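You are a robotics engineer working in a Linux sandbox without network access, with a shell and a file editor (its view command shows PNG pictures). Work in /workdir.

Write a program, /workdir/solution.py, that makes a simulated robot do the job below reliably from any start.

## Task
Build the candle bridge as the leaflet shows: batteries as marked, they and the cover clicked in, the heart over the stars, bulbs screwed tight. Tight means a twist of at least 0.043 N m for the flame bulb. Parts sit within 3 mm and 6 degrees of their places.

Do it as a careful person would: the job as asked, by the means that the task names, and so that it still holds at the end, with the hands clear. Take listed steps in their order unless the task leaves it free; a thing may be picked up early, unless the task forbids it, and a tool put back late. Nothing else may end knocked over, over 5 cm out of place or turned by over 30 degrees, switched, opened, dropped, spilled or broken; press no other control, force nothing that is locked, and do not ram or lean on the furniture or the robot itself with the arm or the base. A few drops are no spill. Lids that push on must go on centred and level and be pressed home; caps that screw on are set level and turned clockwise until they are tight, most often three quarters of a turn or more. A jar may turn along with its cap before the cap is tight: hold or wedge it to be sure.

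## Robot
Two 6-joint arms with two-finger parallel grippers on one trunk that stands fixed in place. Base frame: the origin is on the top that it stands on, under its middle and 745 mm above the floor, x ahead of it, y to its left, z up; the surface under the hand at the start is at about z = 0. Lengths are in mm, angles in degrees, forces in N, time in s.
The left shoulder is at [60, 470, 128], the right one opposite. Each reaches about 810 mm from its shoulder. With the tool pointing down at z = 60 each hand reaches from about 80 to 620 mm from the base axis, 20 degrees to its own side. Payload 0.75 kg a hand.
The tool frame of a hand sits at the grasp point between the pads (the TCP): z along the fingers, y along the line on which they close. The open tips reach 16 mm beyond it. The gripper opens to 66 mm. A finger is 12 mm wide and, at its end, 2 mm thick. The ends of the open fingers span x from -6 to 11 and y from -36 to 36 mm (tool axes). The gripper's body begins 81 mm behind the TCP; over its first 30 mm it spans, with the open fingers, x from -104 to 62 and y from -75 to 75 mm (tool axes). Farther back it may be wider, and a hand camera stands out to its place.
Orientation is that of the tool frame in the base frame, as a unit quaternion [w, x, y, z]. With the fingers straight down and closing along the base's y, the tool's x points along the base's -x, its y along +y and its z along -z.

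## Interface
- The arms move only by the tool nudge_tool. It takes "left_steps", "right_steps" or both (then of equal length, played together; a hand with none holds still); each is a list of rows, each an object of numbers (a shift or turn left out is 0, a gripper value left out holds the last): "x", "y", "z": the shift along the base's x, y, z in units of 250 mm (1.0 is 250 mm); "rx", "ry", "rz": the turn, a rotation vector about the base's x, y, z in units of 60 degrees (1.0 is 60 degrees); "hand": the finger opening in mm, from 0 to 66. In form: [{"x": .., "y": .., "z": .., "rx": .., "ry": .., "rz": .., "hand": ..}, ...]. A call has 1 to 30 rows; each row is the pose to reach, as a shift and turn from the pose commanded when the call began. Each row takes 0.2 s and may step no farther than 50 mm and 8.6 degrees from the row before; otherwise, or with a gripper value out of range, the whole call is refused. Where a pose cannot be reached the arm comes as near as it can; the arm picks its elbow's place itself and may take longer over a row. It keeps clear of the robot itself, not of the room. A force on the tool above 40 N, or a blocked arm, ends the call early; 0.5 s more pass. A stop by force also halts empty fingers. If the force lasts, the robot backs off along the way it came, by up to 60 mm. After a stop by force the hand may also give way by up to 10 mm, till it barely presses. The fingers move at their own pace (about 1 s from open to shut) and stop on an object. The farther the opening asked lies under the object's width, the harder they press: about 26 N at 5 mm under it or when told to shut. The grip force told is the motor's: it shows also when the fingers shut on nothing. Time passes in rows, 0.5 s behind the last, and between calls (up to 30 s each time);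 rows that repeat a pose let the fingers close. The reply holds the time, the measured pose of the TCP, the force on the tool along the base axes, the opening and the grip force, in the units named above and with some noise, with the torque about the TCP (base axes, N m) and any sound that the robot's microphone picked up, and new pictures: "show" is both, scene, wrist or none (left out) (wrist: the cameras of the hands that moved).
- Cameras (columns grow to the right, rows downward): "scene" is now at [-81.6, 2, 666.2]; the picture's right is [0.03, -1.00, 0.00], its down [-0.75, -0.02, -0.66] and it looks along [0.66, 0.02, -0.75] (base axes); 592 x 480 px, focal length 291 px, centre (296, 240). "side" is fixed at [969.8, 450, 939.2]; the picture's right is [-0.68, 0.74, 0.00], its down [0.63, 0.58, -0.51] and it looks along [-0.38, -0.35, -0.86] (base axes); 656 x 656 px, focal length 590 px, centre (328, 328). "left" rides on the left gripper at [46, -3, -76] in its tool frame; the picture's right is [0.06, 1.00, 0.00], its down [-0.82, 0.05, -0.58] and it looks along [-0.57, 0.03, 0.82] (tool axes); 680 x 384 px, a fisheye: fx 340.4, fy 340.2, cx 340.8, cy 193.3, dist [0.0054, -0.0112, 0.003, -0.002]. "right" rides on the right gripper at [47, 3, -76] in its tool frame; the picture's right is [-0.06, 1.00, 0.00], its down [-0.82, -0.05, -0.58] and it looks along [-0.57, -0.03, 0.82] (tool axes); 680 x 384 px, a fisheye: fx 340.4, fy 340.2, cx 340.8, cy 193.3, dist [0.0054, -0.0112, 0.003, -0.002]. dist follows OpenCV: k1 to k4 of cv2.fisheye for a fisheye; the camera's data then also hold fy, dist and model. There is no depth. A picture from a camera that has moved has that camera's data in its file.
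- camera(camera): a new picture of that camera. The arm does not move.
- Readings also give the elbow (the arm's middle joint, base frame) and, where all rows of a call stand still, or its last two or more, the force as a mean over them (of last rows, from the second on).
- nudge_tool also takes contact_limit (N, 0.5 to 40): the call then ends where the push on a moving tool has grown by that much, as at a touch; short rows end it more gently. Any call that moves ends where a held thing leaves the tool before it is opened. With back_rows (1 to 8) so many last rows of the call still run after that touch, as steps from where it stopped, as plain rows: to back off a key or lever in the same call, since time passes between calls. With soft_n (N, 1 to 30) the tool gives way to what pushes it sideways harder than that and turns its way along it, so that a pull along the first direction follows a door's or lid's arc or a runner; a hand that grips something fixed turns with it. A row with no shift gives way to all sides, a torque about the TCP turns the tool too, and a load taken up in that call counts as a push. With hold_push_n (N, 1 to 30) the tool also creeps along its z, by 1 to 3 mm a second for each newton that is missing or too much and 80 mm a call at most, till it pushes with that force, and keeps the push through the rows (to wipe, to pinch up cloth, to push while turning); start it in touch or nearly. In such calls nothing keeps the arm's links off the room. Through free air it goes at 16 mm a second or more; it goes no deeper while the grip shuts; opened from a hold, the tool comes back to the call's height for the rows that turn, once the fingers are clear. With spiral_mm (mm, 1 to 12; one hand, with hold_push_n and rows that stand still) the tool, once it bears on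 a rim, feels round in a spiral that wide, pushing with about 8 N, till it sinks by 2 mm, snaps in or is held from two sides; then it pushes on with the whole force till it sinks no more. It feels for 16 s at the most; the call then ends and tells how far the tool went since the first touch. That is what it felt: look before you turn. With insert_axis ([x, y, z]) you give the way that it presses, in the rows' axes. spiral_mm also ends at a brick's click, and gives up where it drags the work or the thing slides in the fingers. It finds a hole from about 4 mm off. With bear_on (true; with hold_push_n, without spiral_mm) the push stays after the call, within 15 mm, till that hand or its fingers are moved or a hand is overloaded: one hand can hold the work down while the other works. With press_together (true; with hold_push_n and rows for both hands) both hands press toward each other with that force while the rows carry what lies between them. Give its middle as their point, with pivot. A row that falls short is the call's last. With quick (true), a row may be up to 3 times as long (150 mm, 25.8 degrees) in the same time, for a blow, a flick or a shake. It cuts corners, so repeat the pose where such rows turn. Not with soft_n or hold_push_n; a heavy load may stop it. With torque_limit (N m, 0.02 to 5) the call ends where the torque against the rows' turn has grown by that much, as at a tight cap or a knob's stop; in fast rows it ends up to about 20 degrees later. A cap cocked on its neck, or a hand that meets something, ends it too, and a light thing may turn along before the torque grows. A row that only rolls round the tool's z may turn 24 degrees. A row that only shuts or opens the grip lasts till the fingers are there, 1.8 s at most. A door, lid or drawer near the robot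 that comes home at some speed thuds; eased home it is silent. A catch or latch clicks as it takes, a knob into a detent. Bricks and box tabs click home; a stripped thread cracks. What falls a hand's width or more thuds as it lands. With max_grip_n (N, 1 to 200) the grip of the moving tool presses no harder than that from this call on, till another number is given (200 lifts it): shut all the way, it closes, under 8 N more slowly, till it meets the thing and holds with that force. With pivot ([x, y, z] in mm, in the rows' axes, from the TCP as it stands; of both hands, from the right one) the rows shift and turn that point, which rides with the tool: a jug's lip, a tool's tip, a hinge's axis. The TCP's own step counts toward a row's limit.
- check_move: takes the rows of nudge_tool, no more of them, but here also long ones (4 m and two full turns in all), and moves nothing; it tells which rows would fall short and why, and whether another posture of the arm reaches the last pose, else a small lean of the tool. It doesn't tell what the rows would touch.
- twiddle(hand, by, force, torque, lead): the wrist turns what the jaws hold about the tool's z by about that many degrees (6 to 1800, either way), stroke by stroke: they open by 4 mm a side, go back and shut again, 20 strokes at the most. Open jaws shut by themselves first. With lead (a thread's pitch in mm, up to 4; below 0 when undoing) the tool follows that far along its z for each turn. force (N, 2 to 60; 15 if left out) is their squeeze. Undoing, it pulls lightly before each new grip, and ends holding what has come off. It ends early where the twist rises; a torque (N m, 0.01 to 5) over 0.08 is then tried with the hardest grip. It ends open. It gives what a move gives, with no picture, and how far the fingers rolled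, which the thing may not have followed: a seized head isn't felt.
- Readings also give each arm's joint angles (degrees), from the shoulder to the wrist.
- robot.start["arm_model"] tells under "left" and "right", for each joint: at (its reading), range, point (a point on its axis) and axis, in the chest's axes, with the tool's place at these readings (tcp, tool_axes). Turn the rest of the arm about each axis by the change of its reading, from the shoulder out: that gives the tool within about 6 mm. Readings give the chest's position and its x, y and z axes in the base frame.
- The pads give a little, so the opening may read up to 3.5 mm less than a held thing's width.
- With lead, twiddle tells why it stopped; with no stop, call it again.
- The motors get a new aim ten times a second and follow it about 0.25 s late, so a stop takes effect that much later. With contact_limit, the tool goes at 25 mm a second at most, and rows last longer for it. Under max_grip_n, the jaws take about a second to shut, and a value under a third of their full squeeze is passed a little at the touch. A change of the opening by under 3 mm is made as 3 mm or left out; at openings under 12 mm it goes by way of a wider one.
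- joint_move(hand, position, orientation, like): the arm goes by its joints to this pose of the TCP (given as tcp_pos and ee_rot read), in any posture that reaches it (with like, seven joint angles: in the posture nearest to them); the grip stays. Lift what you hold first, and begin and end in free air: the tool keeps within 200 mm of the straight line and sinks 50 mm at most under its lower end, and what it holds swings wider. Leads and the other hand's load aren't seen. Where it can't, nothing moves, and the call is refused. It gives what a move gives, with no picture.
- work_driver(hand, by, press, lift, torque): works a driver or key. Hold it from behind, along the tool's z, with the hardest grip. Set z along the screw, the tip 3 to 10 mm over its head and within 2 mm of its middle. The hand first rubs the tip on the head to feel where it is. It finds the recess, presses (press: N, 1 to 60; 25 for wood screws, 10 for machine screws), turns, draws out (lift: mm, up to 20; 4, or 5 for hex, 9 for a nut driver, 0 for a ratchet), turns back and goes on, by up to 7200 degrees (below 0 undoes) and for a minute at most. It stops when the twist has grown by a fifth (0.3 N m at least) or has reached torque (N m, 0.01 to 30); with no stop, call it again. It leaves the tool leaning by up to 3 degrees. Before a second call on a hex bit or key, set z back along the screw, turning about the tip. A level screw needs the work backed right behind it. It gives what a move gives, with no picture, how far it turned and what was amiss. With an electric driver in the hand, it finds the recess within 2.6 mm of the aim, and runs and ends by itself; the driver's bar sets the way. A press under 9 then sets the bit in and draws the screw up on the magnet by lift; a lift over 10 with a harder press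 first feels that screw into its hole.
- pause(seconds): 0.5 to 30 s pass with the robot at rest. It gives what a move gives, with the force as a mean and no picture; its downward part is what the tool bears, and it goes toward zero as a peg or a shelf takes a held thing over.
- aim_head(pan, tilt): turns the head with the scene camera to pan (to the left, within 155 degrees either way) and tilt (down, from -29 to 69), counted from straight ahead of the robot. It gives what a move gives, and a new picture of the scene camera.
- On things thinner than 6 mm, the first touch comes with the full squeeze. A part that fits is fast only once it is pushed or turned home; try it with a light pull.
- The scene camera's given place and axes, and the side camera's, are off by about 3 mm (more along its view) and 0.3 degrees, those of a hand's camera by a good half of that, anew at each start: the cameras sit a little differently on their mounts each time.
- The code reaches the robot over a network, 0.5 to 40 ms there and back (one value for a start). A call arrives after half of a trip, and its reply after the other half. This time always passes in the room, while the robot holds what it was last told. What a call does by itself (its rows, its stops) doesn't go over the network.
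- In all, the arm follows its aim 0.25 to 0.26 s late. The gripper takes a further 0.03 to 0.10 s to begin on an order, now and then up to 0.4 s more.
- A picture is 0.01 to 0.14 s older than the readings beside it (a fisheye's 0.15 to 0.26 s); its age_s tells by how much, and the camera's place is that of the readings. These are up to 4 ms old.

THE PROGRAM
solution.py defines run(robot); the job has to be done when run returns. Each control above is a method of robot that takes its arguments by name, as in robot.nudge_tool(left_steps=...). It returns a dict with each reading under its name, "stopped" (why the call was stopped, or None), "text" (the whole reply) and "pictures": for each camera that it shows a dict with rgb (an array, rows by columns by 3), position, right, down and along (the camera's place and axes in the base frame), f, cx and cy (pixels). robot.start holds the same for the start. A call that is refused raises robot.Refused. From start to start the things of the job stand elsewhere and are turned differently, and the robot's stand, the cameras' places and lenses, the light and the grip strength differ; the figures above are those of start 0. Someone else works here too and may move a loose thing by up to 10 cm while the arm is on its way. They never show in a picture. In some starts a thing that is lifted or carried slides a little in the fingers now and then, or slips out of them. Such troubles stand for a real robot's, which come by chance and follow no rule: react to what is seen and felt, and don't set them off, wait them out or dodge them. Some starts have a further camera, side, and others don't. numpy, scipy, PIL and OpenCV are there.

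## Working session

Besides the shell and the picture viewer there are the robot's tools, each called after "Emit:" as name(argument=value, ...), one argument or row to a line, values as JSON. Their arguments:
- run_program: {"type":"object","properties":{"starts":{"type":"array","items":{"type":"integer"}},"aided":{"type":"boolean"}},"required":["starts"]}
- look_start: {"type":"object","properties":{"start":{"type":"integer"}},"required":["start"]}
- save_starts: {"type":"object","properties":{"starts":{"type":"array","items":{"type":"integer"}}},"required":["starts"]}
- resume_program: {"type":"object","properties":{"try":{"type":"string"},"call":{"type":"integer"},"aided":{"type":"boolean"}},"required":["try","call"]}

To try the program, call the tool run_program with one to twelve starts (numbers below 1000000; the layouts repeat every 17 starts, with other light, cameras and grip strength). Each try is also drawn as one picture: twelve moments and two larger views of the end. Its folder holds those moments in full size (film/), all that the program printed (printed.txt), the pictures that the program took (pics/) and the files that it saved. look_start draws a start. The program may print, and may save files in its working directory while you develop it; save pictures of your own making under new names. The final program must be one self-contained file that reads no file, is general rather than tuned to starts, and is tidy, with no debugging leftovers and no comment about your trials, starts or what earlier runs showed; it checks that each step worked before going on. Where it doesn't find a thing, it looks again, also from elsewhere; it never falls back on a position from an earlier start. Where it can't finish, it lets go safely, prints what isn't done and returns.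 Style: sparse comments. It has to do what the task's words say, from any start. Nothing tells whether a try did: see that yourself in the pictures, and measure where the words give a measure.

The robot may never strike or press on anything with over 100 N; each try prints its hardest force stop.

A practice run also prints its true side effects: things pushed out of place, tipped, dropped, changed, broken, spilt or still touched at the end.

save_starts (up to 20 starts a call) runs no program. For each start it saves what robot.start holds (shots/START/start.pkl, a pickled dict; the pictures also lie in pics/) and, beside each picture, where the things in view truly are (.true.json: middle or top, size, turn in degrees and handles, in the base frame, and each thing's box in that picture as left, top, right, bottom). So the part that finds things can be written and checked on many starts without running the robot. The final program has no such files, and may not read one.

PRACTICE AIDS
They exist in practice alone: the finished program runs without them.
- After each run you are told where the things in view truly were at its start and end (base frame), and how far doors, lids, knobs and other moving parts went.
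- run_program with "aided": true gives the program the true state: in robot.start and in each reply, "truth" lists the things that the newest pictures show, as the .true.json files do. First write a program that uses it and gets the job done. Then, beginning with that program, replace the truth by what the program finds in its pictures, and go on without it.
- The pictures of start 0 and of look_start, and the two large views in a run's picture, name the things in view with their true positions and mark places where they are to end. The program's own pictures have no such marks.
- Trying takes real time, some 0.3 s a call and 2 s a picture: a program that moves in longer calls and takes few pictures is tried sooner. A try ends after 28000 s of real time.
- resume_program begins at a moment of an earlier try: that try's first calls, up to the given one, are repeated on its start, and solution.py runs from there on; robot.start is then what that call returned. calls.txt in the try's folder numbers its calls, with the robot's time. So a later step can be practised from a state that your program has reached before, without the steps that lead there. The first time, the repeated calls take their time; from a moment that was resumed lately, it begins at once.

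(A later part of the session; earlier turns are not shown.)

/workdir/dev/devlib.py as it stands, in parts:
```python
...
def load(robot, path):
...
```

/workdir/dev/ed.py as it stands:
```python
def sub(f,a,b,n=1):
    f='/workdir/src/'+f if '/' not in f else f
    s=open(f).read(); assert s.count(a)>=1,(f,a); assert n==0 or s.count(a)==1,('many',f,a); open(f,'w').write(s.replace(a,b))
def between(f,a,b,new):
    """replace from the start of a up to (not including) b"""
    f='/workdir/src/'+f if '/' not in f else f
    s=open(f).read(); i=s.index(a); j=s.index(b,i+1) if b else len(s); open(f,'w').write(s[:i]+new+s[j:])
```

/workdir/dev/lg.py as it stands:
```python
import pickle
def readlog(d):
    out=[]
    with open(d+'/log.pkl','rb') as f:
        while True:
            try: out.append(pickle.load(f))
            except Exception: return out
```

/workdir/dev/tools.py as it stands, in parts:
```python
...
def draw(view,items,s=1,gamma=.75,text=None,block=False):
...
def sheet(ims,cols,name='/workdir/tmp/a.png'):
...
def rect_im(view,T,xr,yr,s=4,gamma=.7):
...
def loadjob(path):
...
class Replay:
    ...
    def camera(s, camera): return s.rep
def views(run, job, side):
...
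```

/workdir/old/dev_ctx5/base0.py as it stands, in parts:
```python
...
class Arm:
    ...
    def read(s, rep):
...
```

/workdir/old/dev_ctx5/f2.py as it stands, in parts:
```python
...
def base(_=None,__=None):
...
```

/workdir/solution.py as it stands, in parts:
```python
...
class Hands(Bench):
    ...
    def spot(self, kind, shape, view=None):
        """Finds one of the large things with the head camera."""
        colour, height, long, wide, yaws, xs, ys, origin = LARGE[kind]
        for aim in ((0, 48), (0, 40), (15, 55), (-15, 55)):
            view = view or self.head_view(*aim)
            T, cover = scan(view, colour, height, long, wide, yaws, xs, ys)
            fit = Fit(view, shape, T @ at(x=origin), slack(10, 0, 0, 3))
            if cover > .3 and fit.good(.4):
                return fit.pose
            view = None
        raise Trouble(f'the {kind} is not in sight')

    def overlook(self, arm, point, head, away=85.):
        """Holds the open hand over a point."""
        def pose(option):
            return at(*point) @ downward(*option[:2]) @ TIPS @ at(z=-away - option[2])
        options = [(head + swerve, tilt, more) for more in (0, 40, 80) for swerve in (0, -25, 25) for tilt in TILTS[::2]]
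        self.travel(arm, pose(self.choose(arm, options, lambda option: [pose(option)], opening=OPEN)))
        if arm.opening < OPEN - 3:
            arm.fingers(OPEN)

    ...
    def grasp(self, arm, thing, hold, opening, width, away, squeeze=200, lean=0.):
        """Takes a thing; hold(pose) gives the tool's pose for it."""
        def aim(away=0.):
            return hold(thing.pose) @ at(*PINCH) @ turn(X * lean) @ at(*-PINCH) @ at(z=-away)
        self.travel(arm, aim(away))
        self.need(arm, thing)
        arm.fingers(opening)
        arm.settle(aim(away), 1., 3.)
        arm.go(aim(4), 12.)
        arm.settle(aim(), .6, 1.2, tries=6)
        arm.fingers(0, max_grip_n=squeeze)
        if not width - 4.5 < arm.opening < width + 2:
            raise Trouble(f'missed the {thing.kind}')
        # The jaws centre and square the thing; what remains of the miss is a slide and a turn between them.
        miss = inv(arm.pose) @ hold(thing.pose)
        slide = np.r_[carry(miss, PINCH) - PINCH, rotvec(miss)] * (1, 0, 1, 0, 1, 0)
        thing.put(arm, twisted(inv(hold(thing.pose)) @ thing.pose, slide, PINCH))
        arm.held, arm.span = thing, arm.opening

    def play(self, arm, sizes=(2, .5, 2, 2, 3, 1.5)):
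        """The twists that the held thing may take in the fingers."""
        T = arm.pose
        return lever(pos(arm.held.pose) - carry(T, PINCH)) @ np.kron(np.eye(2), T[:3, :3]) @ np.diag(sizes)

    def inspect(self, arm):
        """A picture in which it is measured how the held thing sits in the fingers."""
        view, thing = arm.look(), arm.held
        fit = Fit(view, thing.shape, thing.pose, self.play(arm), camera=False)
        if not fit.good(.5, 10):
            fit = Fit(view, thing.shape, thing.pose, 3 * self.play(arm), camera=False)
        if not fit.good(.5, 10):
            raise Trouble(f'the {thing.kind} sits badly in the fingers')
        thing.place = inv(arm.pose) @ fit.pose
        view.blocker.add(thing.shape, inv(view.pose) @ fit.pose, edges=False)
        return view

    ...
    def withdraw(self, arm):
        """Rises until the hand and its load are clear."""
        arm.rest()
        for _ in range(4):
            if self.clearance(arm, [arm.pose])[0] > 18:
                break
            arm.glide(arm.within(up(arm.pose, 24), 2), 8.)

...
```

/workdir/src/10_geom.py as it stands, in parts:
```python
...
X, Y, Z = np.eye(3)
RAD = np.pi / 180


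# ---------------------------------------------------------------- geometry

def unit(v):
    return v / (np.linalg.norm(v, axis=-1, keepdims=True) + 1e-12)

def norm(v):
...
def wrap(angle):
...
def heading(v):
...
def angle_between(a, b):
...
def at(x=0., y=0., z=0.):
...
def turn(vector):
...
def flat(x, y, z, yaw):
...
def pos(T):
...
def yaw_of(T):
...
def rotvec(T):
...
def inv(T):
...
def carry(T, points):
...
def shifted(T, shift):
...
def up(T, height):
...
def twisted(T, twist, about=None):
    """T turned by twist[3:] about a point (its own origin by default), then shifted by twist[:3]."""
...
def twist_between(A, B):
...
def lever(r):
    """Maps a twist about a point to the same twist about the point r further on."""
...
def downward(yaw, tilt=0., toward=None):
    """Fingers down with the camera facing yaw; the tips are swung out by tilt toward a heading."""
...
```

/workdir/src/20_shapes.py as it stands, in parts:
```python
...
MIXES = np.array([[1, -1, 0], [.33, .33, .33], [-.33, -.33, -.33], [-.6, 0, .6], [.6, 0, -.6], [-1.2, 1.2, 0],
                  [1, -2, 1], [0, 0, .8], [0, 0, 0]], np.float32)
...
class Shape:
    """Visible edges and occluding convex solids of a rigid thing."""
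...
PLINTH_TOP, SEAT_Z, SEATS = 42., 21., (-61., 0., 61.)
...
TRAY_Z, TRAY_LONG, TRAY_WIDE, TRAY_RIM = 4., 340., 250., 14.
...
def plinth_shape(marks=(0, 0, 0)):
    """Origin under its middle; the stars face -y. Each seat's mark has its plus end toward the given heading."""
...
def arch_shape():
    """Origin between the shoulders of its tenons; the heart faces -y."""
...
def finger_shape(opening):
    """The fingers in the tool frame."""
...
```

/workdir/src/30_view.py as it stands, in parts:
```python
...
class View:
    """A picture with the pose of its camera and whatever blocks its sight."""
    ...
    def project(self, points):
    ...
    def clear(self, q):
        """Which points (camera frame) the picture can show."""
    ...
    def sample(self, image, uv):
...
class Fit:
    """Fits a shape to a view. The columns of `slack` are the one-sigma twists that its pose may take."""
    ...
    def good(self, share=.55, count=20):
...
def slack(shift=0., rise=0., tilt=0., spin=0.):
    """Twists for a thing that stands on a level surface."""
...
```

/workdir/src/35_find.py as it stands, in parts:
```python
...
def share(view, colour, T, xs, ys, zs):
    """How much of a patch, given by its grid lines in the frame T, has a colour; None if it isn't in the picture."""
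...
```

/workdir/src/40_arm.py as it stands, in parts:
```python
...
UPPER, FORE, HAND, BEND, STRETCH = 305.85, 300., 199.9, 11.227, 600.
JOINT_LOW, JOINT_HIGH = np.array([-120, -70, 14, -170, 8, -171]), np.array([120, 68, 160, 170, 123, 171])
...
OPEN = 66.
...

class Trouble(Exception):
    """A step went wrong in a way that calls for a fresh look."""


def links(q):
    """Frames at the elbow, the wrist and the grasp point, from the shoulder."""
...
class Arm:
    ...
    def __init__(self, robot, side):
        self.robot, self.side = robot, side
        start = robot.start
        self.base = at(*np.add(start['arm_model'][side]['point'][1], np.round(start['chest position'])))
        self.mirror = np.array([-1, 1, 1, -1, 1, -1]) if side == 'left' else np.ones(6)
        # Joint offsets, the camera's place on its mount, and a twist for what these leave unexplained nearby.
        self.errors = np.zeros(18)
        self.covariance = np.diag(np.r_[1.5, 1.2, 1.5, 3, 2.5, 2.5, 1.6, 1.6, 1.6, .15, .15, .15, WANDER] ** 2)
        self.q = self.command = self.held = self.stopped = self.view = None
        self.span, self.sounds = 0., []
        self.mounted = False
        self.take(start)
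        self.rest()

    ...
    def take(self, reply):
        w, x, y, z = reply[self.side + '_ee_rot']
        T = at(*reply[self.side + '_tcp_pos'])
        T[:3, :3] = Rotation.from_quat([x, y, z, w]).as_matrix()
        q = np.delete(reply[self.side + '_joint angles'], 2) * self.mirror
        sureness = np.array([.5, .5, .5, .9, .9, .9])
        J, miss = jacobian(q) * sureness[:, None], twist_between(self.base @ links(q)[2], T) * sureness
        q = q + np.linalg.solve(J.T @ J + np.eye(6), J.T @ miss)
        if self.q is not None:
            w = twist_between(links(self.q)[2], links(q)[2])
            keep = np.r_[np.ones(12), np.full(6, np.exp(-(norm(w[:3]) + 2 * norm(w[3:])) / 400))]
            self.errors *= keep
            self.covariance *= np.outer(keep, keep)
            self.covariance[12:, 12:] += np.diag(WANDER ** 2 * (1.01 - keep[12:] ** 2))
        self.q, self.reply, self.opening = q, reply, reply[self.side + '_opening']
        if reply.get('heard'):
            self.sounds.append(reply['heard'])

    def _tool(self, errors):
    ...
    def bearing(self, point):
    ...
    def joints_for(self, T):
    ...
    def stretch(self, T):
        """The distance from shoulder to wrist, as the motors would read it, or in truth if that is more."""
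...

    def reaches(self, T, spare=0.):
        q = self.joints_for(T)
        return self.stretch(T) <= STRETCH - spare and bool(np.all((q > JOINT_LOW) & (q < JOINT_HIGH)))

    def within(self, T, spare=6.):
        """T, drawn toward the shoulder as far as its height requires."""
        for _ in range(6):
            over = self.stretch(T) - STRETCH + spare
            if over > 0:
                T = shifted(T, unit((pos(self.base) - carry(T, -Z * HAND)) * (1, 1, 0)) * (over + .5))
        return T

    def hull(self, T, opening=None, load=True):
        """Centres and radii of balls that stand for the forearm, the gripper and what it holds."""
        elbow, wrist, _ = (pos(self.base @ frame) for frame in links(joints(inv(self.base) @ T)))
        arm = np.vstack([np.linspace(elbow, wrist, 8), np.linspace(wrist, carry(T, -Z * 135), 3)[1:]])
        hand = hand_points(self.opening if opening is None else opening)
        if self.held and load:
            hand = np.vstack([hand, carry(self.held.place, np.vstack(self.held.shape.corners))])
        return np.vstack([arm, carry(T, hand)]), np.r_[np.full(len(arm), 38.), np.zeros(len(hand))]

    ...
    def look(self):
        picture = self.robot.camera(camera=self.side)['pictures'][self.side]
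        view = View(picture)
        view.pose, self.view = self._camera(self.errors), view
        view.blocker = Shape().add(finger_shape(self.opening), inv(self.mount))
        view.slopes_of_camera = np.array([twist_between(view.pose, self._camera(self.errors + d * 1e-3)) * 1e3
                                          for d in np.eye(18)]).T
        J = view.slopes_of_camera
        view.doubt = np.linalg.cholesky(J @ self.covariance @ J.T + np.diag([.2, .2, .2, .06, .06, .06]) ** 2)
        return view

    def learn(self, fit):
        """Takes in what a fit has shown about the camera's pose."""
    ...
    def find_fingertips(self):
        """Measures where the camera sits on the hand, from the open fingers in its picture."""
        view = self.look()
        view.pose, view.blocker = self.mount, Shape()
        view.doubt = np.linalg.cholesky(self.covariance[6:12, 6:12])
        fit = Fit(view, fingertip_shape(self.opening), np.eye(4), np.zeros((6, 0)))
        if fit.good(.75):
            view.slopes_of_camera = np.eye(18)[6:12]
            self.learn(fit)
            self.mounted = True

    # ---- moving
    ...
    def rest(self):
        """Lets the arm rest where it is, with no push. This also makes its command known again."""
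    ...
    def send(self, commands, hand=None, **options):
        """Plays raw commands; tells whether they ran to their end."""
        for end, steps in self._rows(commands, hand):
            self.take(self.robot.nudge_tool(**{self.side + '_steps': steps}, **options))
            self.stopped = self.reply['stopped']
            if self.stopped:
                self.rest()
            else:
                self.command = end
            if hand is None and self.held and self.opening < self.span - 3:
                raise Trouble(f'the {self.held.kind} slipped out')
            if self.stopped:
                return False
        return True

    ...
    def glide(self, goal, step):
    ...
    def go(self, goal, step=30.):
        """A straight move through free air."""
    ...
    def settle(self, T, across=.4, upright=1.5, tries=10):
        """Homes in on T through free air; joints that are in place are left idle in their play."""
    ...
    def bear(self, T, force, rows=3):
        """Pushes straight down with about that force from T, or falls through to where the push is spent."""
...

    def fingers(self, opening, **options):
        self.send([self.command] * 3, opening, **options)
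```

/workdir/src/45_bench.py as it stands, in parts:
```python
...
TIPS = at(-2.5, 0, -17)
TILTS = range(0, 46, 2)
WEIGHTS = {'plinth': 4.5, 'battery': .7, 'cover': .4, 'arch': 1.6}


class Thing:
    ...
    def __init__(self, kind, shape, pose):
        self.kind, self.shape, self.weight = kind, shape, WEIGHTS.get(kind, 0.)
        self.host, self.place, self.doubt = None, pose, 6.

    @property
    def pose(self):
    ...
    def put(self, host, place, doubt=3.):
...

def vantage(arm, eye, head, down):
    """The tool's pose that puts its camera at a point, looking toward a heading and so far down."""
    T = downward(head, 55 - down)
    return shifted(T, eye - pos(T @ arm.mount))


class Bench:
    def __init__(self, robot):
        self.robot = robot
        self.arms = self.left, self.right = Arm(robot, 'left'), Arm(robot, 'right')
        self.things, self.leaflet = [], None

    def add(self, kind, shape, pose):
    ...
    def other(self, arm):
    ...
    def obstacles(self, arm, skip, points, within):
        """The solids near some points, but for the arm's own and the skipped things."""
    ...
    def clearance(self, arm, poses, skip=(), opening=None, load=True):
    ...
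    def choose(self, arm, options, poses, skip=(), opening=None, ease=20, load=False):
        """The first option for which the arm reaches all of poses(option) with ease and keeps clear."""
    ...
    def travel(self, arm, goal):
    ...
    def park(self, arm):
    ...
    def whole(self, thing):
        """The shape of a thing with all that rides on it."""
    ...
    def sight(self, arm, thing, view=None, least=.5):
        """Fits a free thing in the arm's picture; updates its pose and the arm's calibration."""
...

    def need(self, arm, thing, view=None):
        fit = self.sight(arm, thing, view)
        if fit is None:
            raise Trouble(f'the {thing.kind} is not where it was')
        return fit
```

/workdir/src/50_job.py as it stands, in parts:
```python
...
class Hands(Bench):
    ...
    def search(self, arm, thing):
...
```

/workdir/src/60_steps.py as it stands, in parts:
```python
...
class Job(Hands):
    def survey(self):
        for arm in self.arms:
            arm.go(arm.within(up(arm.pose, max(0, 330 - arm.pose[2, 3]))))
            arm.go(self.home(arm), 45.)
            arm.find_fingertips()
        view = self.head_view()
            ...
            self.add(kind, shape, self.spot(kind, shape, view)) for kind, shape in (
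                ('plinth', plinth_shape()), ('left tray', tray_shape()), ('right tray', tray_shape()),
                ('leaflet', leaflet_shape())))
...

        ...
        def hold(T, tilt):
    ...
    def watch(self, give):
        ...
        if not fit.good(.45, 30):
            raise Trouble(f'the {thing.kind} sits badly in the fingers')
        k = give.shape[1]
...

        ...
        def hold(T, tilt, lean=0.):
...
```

```bash
cd /workdir && cat > tmp/t2.py <<'P'
import sys; sys.path.insert(0,'/workdir/dev')
from tools import *
import re
ims=[]
for s in (0,4,5,6,9,11,13,16):
    run='028_start%d'%s
    job=loadjob(run+'/cover'); txt=open('/workdir/runs/'+run+'/notes.txt').read()
    call=int(re.search(r'(\d+) +fit \d+ fit<watch',txt).group(1))
    c2=int(re.findall(r'(\d+) +fit \d+ fit<sight<locate',txt.split('STEP battery 1')[0])[-1])
    for i,v in views(run,job,'left'):
        if i in (call,c2):
            f=Fit(v,plinth_shape(),job.plinth.pose,slack(5,.2,.05,2)); v.pose=f.camera; v.blocker=Shape().add(finger_shape(66),inv(job.left.mount))
            if i==call:
                a=rect_im(v,f.pose@at(y=-38)@turn(X*90),(-175,175),(-5,50),2)
                print(s,'stars', [ (c,round(float(share(v,c,f.pose,np.arange(-100,130,2),[-38],np.arange(14,29,2))),2)) for c in ('red','white','pale')])
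            else:
                b=rect_im(v,f.pose@at(z=8.2),(-100,100),(-27.5,27.5),2)
                print(s,'marks',[[share(v,'blue',f.pose,x+w*np.arange(13,21,1.5),np.arange(-7,8,2),[8.2]) for w in (-1,1)] for x in SEATS])
    ims.append(np.hstack([a,b]))
sheet(ims,1)
P
python3 tmp/t2.py
```

```text
0 marks [[np.float64(1.0), np.float64(0.0)], [np.float64(0.8958333333333334), np.float64(0.0)], [None, None]]
0 stars [('red', 0.52), ('white', 0.12), ('pale', 0.12)]
4 marks [[np.float64(0.9791666666666666), np.float64(0.0)], [np.float64(0.7916666666666666), np.float64(0.0)], [None, None]]
4 stars [('red', 0.57), ('white', 0.04), ('pale', 0.04)]
5 marks [[np.float64(0.9791666666666666), np.float64(0.0)], [np.float64(0.7916666666666666), np.float64(0.0)], [None, None]]
5 stars [('red', 0.58), ('white', 0.04), ('pale', 0.04)]
6 marks [[np.float64(1.0), np.float64(0.0)], [np.float64(0.7916666666666666), np.float64(0.0)], [None, None]]
6 stars [('red', 0.56), ('white', 0.06), ('pale', 0.06)]
9 marks [[np.float64(0.8333333333333334), np.float64(0.0)], [np.float64(0.7708333333333334), np.float64(0.0)], [None, None]]
9 stars [('red', 0.55), ('white', 0.01), ('pale', 0.01)]
11 marks [[np.float64(1.0), np.float64(0.0)], [np.float64(0.7916666666666666), np.float64(0.0)], [None, None]]
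11 stars [('red', 0.58), ('white', 0.02), ('pale', 0.02)]
13 marks [[np.float64(0.9375), np.float64(0.0)], [np.float64(0.7916666666666666), np.float64(0.0)], [None, None]]
13 stars [('red', 0.57), ('white', 0.01), ('pale', 0.01)]
16 marks [[np.float64(0.9166666666666666), np.float64(0.0)], [np.float64(0.7916666666666666), np.float64(0.0)], [None, None]]
16 stars [('red', 0.6), ('white', 0.0), ('pale', 0.0)]
```

View /workdir/tmp/a.png

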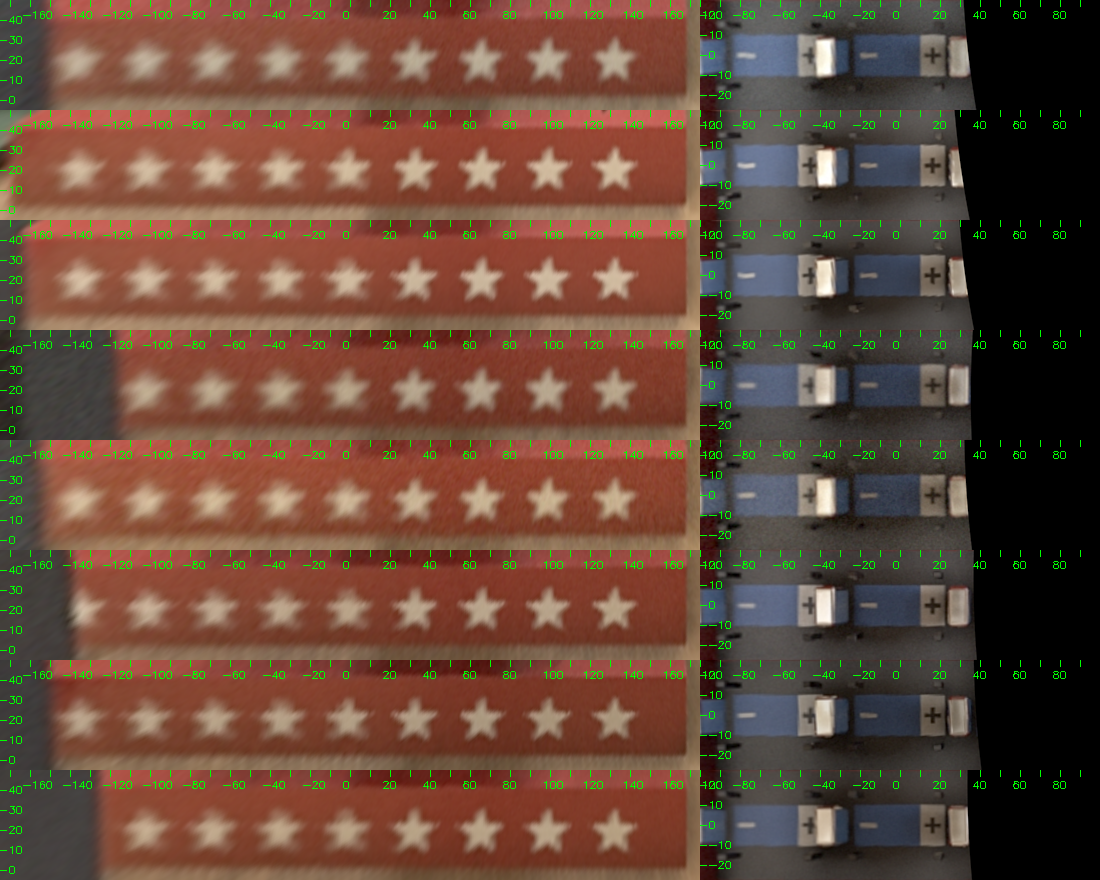

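```bash
cd /workdir && cat > tmp/t2.py <<'P'
import sys; sys.path.insert(0,'/workdir/dev')
from tools import *
import re
ims=[]
for s in (0,4,9,16):
    run='028_start%d'%s
    job=loadjob(run+'/cover'); txt=open('/workdir/runs/'+run+'/notes.txt').read()
    call=int(re.findall(r'(\d+) +fit \d+ fit<sight<locate',txt.split('STEP cover')[1])[0])
    for i,v in views(run,job,'right'):
        if i==call:
            f=Fit(v,arch_shape(),job.arch.pose,slack(5,.2,.05,2)); v.pose=f.camera
            print(f.matched,f.seen)
            ims.append(rect_im(v,f.pose@at(y=-11.85)@turn(X*90),(-50,50),(55,110),5)); 
            if s==0: big=draw(v,[f])
sheet(ims+[big[:275,:500]],2)
P
python3 tmp/t2.py
```

```text
149 180
144 178
146 177
162 196
```

View /workdir/tmp/a.png

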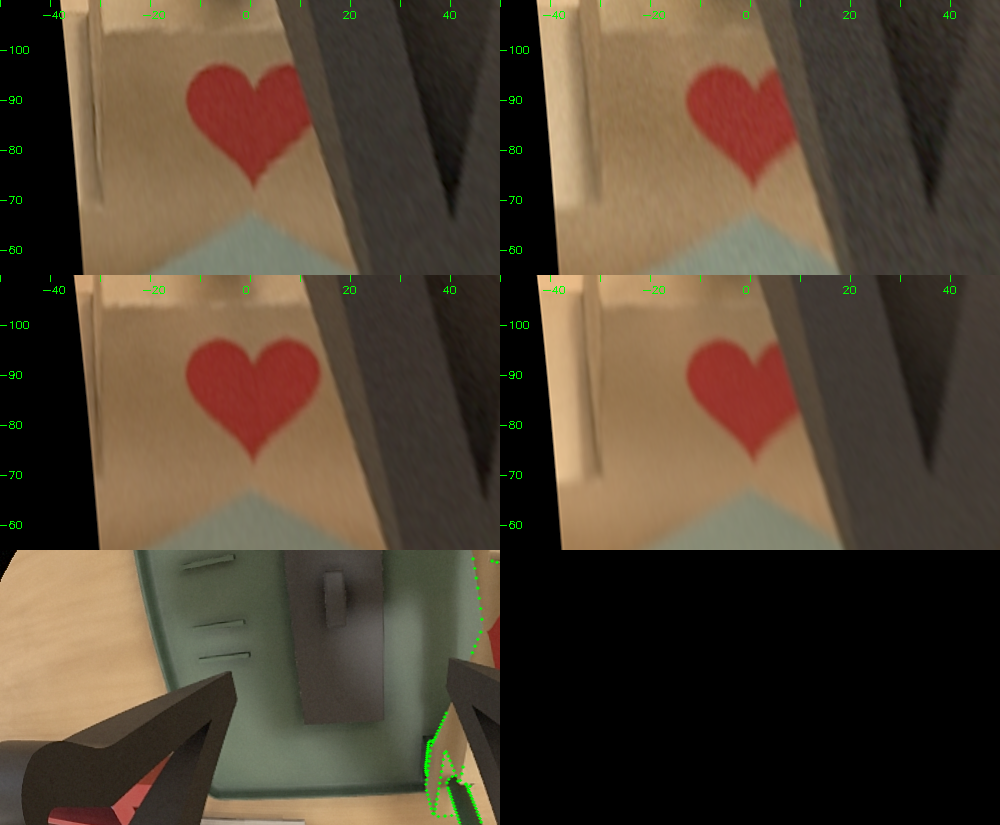

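```bash
cd /workdir && python3 - <<'P'
import re,glob
import numpy as np
from collections import defaultdict
S=defaultdict(list)
for r in sorted(glob.glob('runs/028_start*')):
    L=open(r+'/notes.txt').read().split('\n')
    for a,l in zip(L,L[1:]):
        if l.startswith('STEP'): step=l[5:].strip().split()[0]
        m=re.search(r'fit \d+ (\S+) (\d+)/(\d+) sc',l)
        if m and 'travel<grasp' in a: S[step].append(int(m.group(2))/int(m.group(3)))
for k,v in S.items(): print(k,np.sort(v).round(2)[:8])
P
cp -r src old/src_ctx6; python3 - <<'P'
import pickle,numpy as np
L=pickle.load(open('/workdir/tmp/layouts.pkl','rb'))
for k,v in (L.items() if isinstance(L,dict) else enumerate(L)): print(k,{a:(np.round(b[:2,3]).tolist(),round(float(np.degrees(np.arctan2(b[1,0],b[0,0]))))) if np.ndim(b)==2 else np.round(b).tolist() for a,b in v.items()})
P
```

```text
plinth [0.29 0.32 0.89 0.91 0.93 0.93 0.94 0.95]
battery [0.92 0.94 0.95 0.96 0.97 0.97 0.97 0.97]
cover [0.81 0.82 0.83 0.84 0.84 0.87 0.89 0.9 ]
arch [0.84 0.87 0.88 0.89 0.9  0.91 0.93 0.94]
ring [0.81 0.82 0.82 0.83 0.83 0.85 0.85 0.85]
sleeve [0.77 0.77 0.78 0.78 0.78 0.78 0.79 0.79]
bulb [1. 1. 1. 1. 1.]
0 {'P': ([471.0, 70.0], 94), 'L': ([456.0, 381.0], 0), 'R': ([470.0, -258.0], 1), 'F': ([270.0, -53.0], -1)}
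1 {'P': ([434.0, 79.0], 103), 'L': ([469.0, 398.0], 0), 'R': ([486.0, -255.0], 2), 'F': ([281.0, 46.0], 0)}
2 {'P': ([481.0, 61.0], 92), 'L': ([468.0, 393.0], 0), 'R': ([475.0, -252.0], 0), 'F': ([272.0, -11.0], 0)}
3 {'P': ([486.0, 69.0], 92), 'L': ([482.0, 395.0], 1), 'R': ([473.0, -252.0], 2), 'F': ([264.0, 1.0], -1)}
4 {'P': ([515.0, 49.0], 111), 'L': ([477.0, 379.0], -1), 'R': ([481.0, -268.0], 3), 'F': ([271.0, -2.0], -3)}
5 {'P': ([445.0, 57.0], 79), 'L': ([479.0, 388.0], -2), 'R': ([479.0, -261.0], 3), 'F': ([262.0, 10.0], -3)}
6 {'P': ([492.0, 81.0], 98), 'L': ([470.0, 402.0], 0), 'R': ([482.0, -241.0], -1), 'F': ([266.0, 96.0], 5)}
7 {'P': ([501.0, 61.0], 90), 'L': ([467.0, 383.0], 2), 'R': ([464.0, -257.0], 0), 'F': ([267.0, 81.0], -2)}
8 {'P': ([439.0, 70.0], 85), 'L': ([476.0, 399.0], -2), 'R': ([481.0, -247.0], -2), 'F': ([253.0, -43.0], -1)}
9 {'P': ([500.0, 81.0], 86), 'L': ([466.0, 407.0], 2), 'R': ([461.0, -243.0], -2), 'F': ([253.0, 140.0], 0)}
10 {'P': ([425.0, 68.0], 83), 'L': ([478.0, 397.0], 5), 'R': ([470.0, -256.0], 2), 'F': ([258.0, 22.0], -1)}
11 {'P': ([514.0, 79.0], 92), 'L': ([470.0, 402.0], 2), 'R': ([466.0, -253.0], 0), 'F': ([262.0, 153.0], 2)}
12 {'P': ([459.0, 79.0], 82), 'L': ([465.0, 398.0], -1), 'R': ([485.0, -247.0], -2), 'F': ([267.0, 100.0], 1)}
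13 {'P': ([472.0, 69.0], 90), 'L': ([480.0, 386.0], 2), 'R': ([491.0, -240.0], 1), 'F': ([259.0, 38.0], 1)}
14 {'P': ([435.0, 60.0], 106), 'L': ([459.0, 389.0], -2), 'R': ([485.0, -267.0], -3), 'F': ([283.0, 18.0], -1)}
15 {'P': ([483.0, 73.0], 85), 'L': ([468.0, 392.0], 0), 'R': ([469.0, -260.0], -1), 'F': ([272.0, 82.0], 0)}
16 {'P': ([447.0, 61.0], 103), 'L': ([464.0, 390.0], 1), 'R': ([468.0, -256.0], 0), 'F': ([258.0, -37.0], 2)}
```

```bash
cd /workdir && cat > src/35_find.py <<'P'
# ---------------------------------------------------------------- finding things by colour

# For each thing: a colour, and the height, length and width of the patch that has it.
PATCHES = {'plinth': ('red', 30, 336, 90), 'tray': ('green', 8, 340, 250), 'leaflet': ('pale', 0, 188, 420),
           'battery': ('blue', 5, 36, 26), 'cover': ('grey', 3, 190, 60), 'arch': ('gold', 168, 16, 16),
           'ring': ('gold', 8, 34, 34), 'sleeve': ('white', 32, 30, 30), 'bulb': ('gold', 25, 24, 24)}


def coloured(log, name):
    """Which pixels (log R, G, B) have a thing's colour."""
    warm, yellow, light = log[..., 0] - log[..., 1], log[..., 1] - log[..., 2], log.mean(-1)
    return {'red': (warm > .48) & (yellow < .62 * warm),
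            'green': (warm < .01) & (yellow > .08) & (yellow < .5),
            'blue': (warm < .04) & (yellow < -.04),
            'gold': (yellow > .6) & (warm < .8 * yellow),
            'grey': (abs(warm - .07) < .08) & (abs(yellow - .08) < .11) & (light > 3.7) & (light < 4.9),
            'pale': (abs(warm - .07) < .09) & (yellow < .28) & (yellow > .03),
            'white': (abs(warm - .07) < .09) & (yellow < .28) & (yellow > .03) & (light > 4.6)}[name]


def scan(view, kind, yaws, xs, ys, count=1, cell=4.):
    """The level poses at which a thing's patch best covers its colour, each with how well it does."""
    colour, height, long, wide = PATCHES[kind]
    points = np.stack(np.meshgrid(np.arange(*xs, cell), np.arange(*ys, cell), [height]), -1)[:, :, 0]
    mask = coloured(view.sample(view.log, view.project(points)), colour)
    mask[mask] = view.clear(carry(inv(view.pose), points[mask]))
    r = int(np.hypot(long, wide) / 2 / cell) + 6
    grid = np.stack(np.meshgrid(*[np.arange(-r, r + 1) * cell] * 2), -1)
    scores = []
    for yaw in yaws:
        out = (abs(grid @ turn(Z * yaw)[:2, :2]) - (long / 2, wide / 2)).max(-1)
        kernel = (out < 0) / (out < 0).sum() - .25 * ((out >= 0) & (out < 20)) / ((out >= 0) & (out < 20)).sum()
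        scores.append(cv2.filter2D(mask.astype(np.float32), -1, kernel, borderType=cv2.BORDER_CONSTANT))
    scores, found = np.array(scores), []
    for _ in range(count):
        k, *i = np.unravel_index(scores.argmax(), scores.shape)
        point = points[tuple(i)]
        found.append((flat(*point[:2], 0, yaws[k]), scores[k][tuple(i)]))
        scores[:, np.linalg.norm(points - point, axis=-1) < wide] = 0
    return found


def contrast(view, mix, T, these, those):
    """How much more of a mix of colours some points of a thing show than others."""
    tints = []
    for points in (carry(T, these), carry(T, those)):
        points = points[view.clear(carry(inv(view.pose), points))]
        if not len(points):
            raise Trouble('a marking is hidden')
        tints.append(np.median(view.sample(view.log, view.project(points)[None])[0] @ MIXES[mix]))
    return tints[0] - tints[1]


def lattice(xs, ys, zs):
    return np.stack(np.meshgrid(xs, ys, zs), -1).reshape(-1, 3)
P
python3 - <<'P'
import sys; sys.path.insert(0,'/workdir/dev')
from ed import *
sub('40_arm.py','''class Trouble(Exception):
    """A step went wrong in a way that calls for a fresh look."""


''','')
sub('10_geom.py','''RAD = np.pi / 180
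''','''RAD = np.pi / 180


class Trouble(Exception):
    """A step went wrong in a way that calls for a fresh look."""
''')
between('40_arm.py','    def reaches(','    def hull(','''    def reaches(self, T, spare=0.):
        q, play = self.joints_for(T), max(-spare / 2, 0)
        return (self.stretch(T) <= STRETCH - spare
                and bool(np.all((q > JOINT_LOW - play) & (q < JOINT_HIGH + play))))

    def within(self, T, spare=6.):
        """T, drawn toward the shoulder and turned as far as the joints require."""
        for _ in range(6):
            over = self.stretch(T) - STRETCH + spare
            if over > 0:
                T = shifted(T, unit((pos(self.base) - carry(T, -Z * HAND)) * (1, 1, 0)) * (over + .5))
        q = self.joints_for(T)
        return T @ inv(links(q)[2]) @ links(np.clip(q, JOINT_LOW + 1, JOINT_HIGH - 1))[2]

''')
sub('40_arm.py','''            if hand is None and self.held and self.opening < self.span - 3:
                raise Trouble(f'the {self.held.kind} slipped out')
''','''            if hand is None and self.held and (self.opening < self.span - 3 or 'left the' in (self.stopped or '')):
                raise Trouble(f'the {self.let_go().kind} slipped out')
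''')
sub('40_arm.py','''    def fingers(self, opening, **options):
        self.send([self.command] * 3, opening, **options)''','''    def fingers(self, opening, **options):
        self.send([self.command] * 3, opening, **options)

    def let_go(self):
        thing, self.held = self.held, None
        thing.put(None, thing.pose)
        return thing''')
sub('40_arm.py','''        if reply.get('heard'):
            self.sounds.append(reply['heard'])
''','''        self.snapped |= any(sound in str(reply.get('heard')) for sound in ('snap', 'click'))
''')
sub('40_arm.py','''        self.span, self.sounds = 0., []
        self.mounted = False
''','''        self.span, self.snapped = 0., False
''')
sub('40_arm.py','''            self.learn(fit)
            self.mounted = True
''','''            self.learn(fit)
''')
sub('45_bench.py','''def vantage(arm, eye, head, down):
    """The tool's pose that puts its camera at a point, looking toward a heading and so far down."""
    T = downward(head, 55 - down)
    return shifted(T, eye - pos(T @ arm.mount))
''','''def vantage(arm, eye, target):
    """The tool's pose that puts its camera at a point, looking at another."""
    T = downward(heading(target - eye), angle_between(target - eye, -Z) - 35)
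    return shifted(T, eye - pos(T @ arm.mount))
''')
sub('45_bench.py','''    def need(self, arm, thing, view=None):
        fit = self.sight(arm, thing, view)
''','''    def need(self, arm, thing, view=None, least=.5):
        fit = self.sight(arm, thing, view, least)
''')
P
cat > src/50_job.py <<'P'
# ---------------------------------------------------------------- handling

PINCH = np.array([2.5, 0, 12])
PUSHES = (4, 8, 12, 16, 20, 24, 28)
SURE = .62
# For each large thing: its possible headings, and where on the bench to seek it.
LARGE = {'plinth': (range(0, 180, 4), (230, 720), (-620, 620)),
         'left tray': (range(-44, 46, 3), (230, 720), (100, 700)),
         'right tray': (range(-44, 46, 3), (230, 720), (-700, 0)),
         'leaflet': (range(-20, 21, 2), (0, 330), (-420, 420))}


def leaning(T, lean):
    """A tool pose, leant toward one of its fingers."""
    return T @ at(*PINCH) @ turn(X * lean) @ at(*-PINCH)


class Hands(Bench):
    def head_view(self, pan=0., tilt=48.):
        return View(self.robot.aim_head(pan=pan, tilt=tilt)['pictures']['scene'])

    def spot(self, kind, shape, view=None):
        """Finds one of the large things with the head camera."""
        for aim in ((0, 48), (0, 40), (15, 55), (-15, 55)):
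            view = view or self.head_view(*aim)
            (T, cover), = scan(view, kind.split()[-1], *LARGE[kind])
            fit = Fit(view, shape, T @ at(x=94 * (kind == 'leaflet')), slack(10, 0, 0, 3))
            if cover > .3 and fit.good(.4):
                return fit.pose
            view = None
        raise Trouble(f'the {kind} is not in sight')

    def face(self, arm, T, eye, target):
        """Brings the camera of an open hand to a point of the frame T, looking at another."""
        pose = arm.within(vantage(arm, carry(T, eye), carry(T, target)))
        if norm(twist_between(arm.pose, pose)) > 8:
            self.travel(arm, pose)
        if arm.opening < OPEN - 3:
            arm.fingers(OPEN)

    def overlook(self, arm, point, head, away=85.):
        """Holds the open hand over a point."""
        def pose(option):
            return at(*point) @ downward(*option[:2]) @ TIPS @ at(z=-away - option[2])
        options = [(head + swerve, tilt, more) for more in (0, 40, 80) for swerve in (0, -25, 25, arm.bearing(point) - head)
                   for tilt in TILTS[::2]]
        self.travel(arm, pose(self.choose(arm, options, lambda option: [pose(option)], opening=OPEN)))
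        if arm.opening < OPEN - 3:
            arm.fingers(OPEN)

    def locate(self, arm, thing, head):
        for last in (False, True):
            top = carry(thing.pose, np.vstack(thing.shape.corners))[:, 2].max()
            self.overlook(arm, np.r_[pos(thing.pose)[:2], top], head, 70)
            if (self.need if last else self.sight)(arm, thing, least=SURE):
                return
            self.search(arm, thing)

    def ground(self, point):
        """The height of what a thing at that point stands on."""
        inside = [np.all(abs(carry(inv(tray.pose), point)[:2]) < (TRAY_LONG / 2, TRAY_WIDE / 2)) for tray in self.trays]
        return TRAY_Z * any(inside)

    def search(self, arm, thing):
        """Looks all round for a thing that is not where it was."""
        if thing.kind in LARGE:
            for each in self.arms:
                self.park(each)
            found = self.spot(thing.kind, self.whole(thing))
            thing.put(None, found @ turn(Z * 180 * (abs(wrap(yaw_of(found) - yaw_of(thing.pose))) > 90)), 6.)
            return
        last = pos(thing.pose) * (1, 1, 0)
        lookouts = lattice((330, 460, 590), np.arange(-70, 600, 130) * np.sign(arm.base[1, 3]), [0])
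        for point in [last, *sorted(lookouts, key=lambda point: norm(point - last))]:
            try:
                self.overlook(arm, point + Z * (70 + 130 * (thing.kind == 'arch')), arm.bearing(point), 120)
            except Trouble:
                continue
            found = self.recognise(arm, thing, point)
            if found is not None:
                thing.put(None, found, 6.)
                return
        raise Trouble(f'the {thing.kind} is nowhere to be seen')

    def recognise(self, arm, thing, point):
        """The pose of a small thing, if the arm's picture shows it somewhere round a point."""
        view = arm.look()
        view.blocker.add(self.obstacles(arm, [thing], point[None], 400), inv(view.pose), edges=False)
        yaws = yaw_of(thing.pose) + np.arange(-90, 90, 10 if thing.kind in ('battery', 'cover') else 90)[1:]
        twins = [pos(other.pose) for other in self.things if other.kind == thing.kind and other is not thing]
        fits = []
        for T, cover in scan(view, thing.kind, yaws, point[0] + (-200, 200), point[1] + (-240, 240), 5):
            for way in (0, 180) if thing.kind == 'battery' else (0,):
                if cover > .12:
                    T = flat(*pos(T)[:2], self.ground(pos(T)) + RESTS.get(thing.kind, 0), yaw_of(T) + way)
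                    fits.append(Fit(view, thing.shape, T, slack(10, .5, .1, 10)))
        fits = [fit for fit in fits if fit.good(SURE) and all(norm(pos(fit.pose) - twin) > 15 for twin in twins)]
        return max(fits, key=lambda fit: fit.share).pose if fits else None

    def grasp(self, arm, thing, hold, opening, width, away, squeeze=200, lean=0.):
        """Takes a thing; hold(pose) gives the tool's pose for it."""
        def aim(away=0.):
            return leaning(hold(thing.pose), lean) @ at(z=-away)
        self.travel(arm, aim(away))
        self.need(arm, thing, least=SURE)
        arm.fingers(opening)
        arm.settle(aim(away), 1., 3.)
        arm.go(aim(4), 12.)
        arm.settle(aim(), .6, 1.2, tries=6)
        arm.fingers(0, max_grip_n=squeeze)
        if not width - 4.5 < arm.opening < width + 2 + abs(lean) / 3:
            raise Trouble(f'missed the {thing.kind}')
        # The jaws centre and square the thing; what remains of the miss is a slide and a turn between them.
        miss = inv(arm.pose) @ hold(thing.pose)
        slide = np.r_[carry(miss, PINCH) - PINCH, rotvec(miss)] * (1, 0, 1, 0, 1, 0)
        thing.origin = thing.pose
        thing.put(arm, twisted(inv(hold(thing.pose)) @ thing.pose, slide, PINCH))
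        arm.held, arm.span = thing, arm.opening

    def play(self, arm, sizes=(2, .5, 2, 2, 3, 1.5)):
        """The twists that the held thing may take in the fingers."""
        T = arm.pose
        return lever(pos(arm.held.pose) - carry(T, PINCH)) @ np.kron(np.eye(2), T[:3, :3]) @ np.diag(sizes)

    def inspect(self, arm):
        """A picture in which it is measured how the held thing sits in the fingers."""
        view, thing = arm.look(), arm.held
        fit = Fit(view, thing.shape, thing.pose, self.play(arm), camera=False)
        if not fit.good(SURE):
            wider = Fit(view, thing.shape, thing.pose, 3 * self.play(arm), camera=False)
            fit = wider if wider.share > fit.share + .08 else fit
        if not fit.good(.45, 10):
            raise Trouble(f'the {thing.kind} sits badly in the fingers')
        thing.place = inv(arm.pose) @ fit.pose
        view.blocker.add(thing.shape, inv(view.pose) @ fit.pose, edges=False)
        return view

    def release(self, arm, opening, host, place):
        arm.rest()
        arm.let_go().put(host, place)
        arm.fingers(opening)

    def press(self, arm, goal, forces=PUSHES, low=-np.inf):
        """Pushes down ever harder until something snaps, or the hand stalls below a height."""
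        for force in forces:
            height = arm.pose[2, 3]
            if arm.snapped or not arm.bear(up(goal, height - goal[2, 3]), force):
                return
            if height - 1 < arm.pose[2, 3] < low:
                return

    def tamp(self, arm, point, head, opening, forces, skip):
        """Presses on a point with the tips of the empty fingers."""
        def pose(tilt, height=0.):
            return at(*point) @ at(z=height) @ downward(head, tilt) @ at(-2.5 - min(tilt / 2, 4.5), 0, -17)
        tilt = self.choose(arm, TILTS, lambda t: [pose(t, z) for z in (0, 30)], skip, opening)
        self.travel(arm, pose(tilt, 30))
        arm.fingers(opening)
        arm.go(pose(tilt, 14), 8.)
        arm.settle(pose(tilt, 12), .7, 2.)
        arm.glide(pose(tilt), 4.)
        self.press(arm, pose(tilt), forces)
        arm.rest()
        arm.go(pose(tilt, 30), 8.)

    def withdraw(self, arm):
        """Rises until the hand and its load are clear."""
        arm.rest()
        for _ in range(4):
            if self.clearance(arm, [arm.pose])[0] > 18:
                break
            arm.glide(arm.within(up(arm.pose, 24), 2), 8.)

    def recover(self):
        for thing in self.things:
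            thing.doubt = max(thing.doubt, 8.)
        for arm in self.arms:
            if not arm.held and arm.opening < 45:
                arm.fingers(max(arm.opening, arm.span) + 6)
            self.withdraw(arm)

    def set_back(self, arm):
        """Returns what a hand holds to where it was taken from, and clears the hand."""
        self.withdraw(arm)
        if arm.held:
            thing = arm.held
            goal = thing.origin @ inv(thing.place)
            self.travel(arm, arm.within(up(goal, 30)))
            arm.glide(goal, 5.)
            self.release(arm, arm.span + 12, None, thing.origin)
            self.withdraw(arm)
        self.park(arm)
P
python3 - <<'P'
import sys; sys.path.insert(0,'/workdir/dev')
from ed import *
sub('45_bench.py',"WEIGHTS = {'plinth': 4.5, 'battery': .7, 'cover': .4, 'arch': 1.6}\n","WEIGHTS = {'plinth': 4.5, 'battery': .7, 'cover': .4, 'arch': 1.6}\nRESTS = {'battery': 13., 'cover': 4., 'arch': 18.5}\n")
sub('45_bench.py',"        self.host, self.place, self.doubt = None, pose, 6.\n","        self.host, self.place, self.origin, self.doubt = None, pose, pose, 6.\n")
sub('45_bench.py',"        self.things, self.leaflet = [], None\n","        self.things, self.trays, self.leaflet = [], [], None\n")
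P
```

```text
(no output)
```

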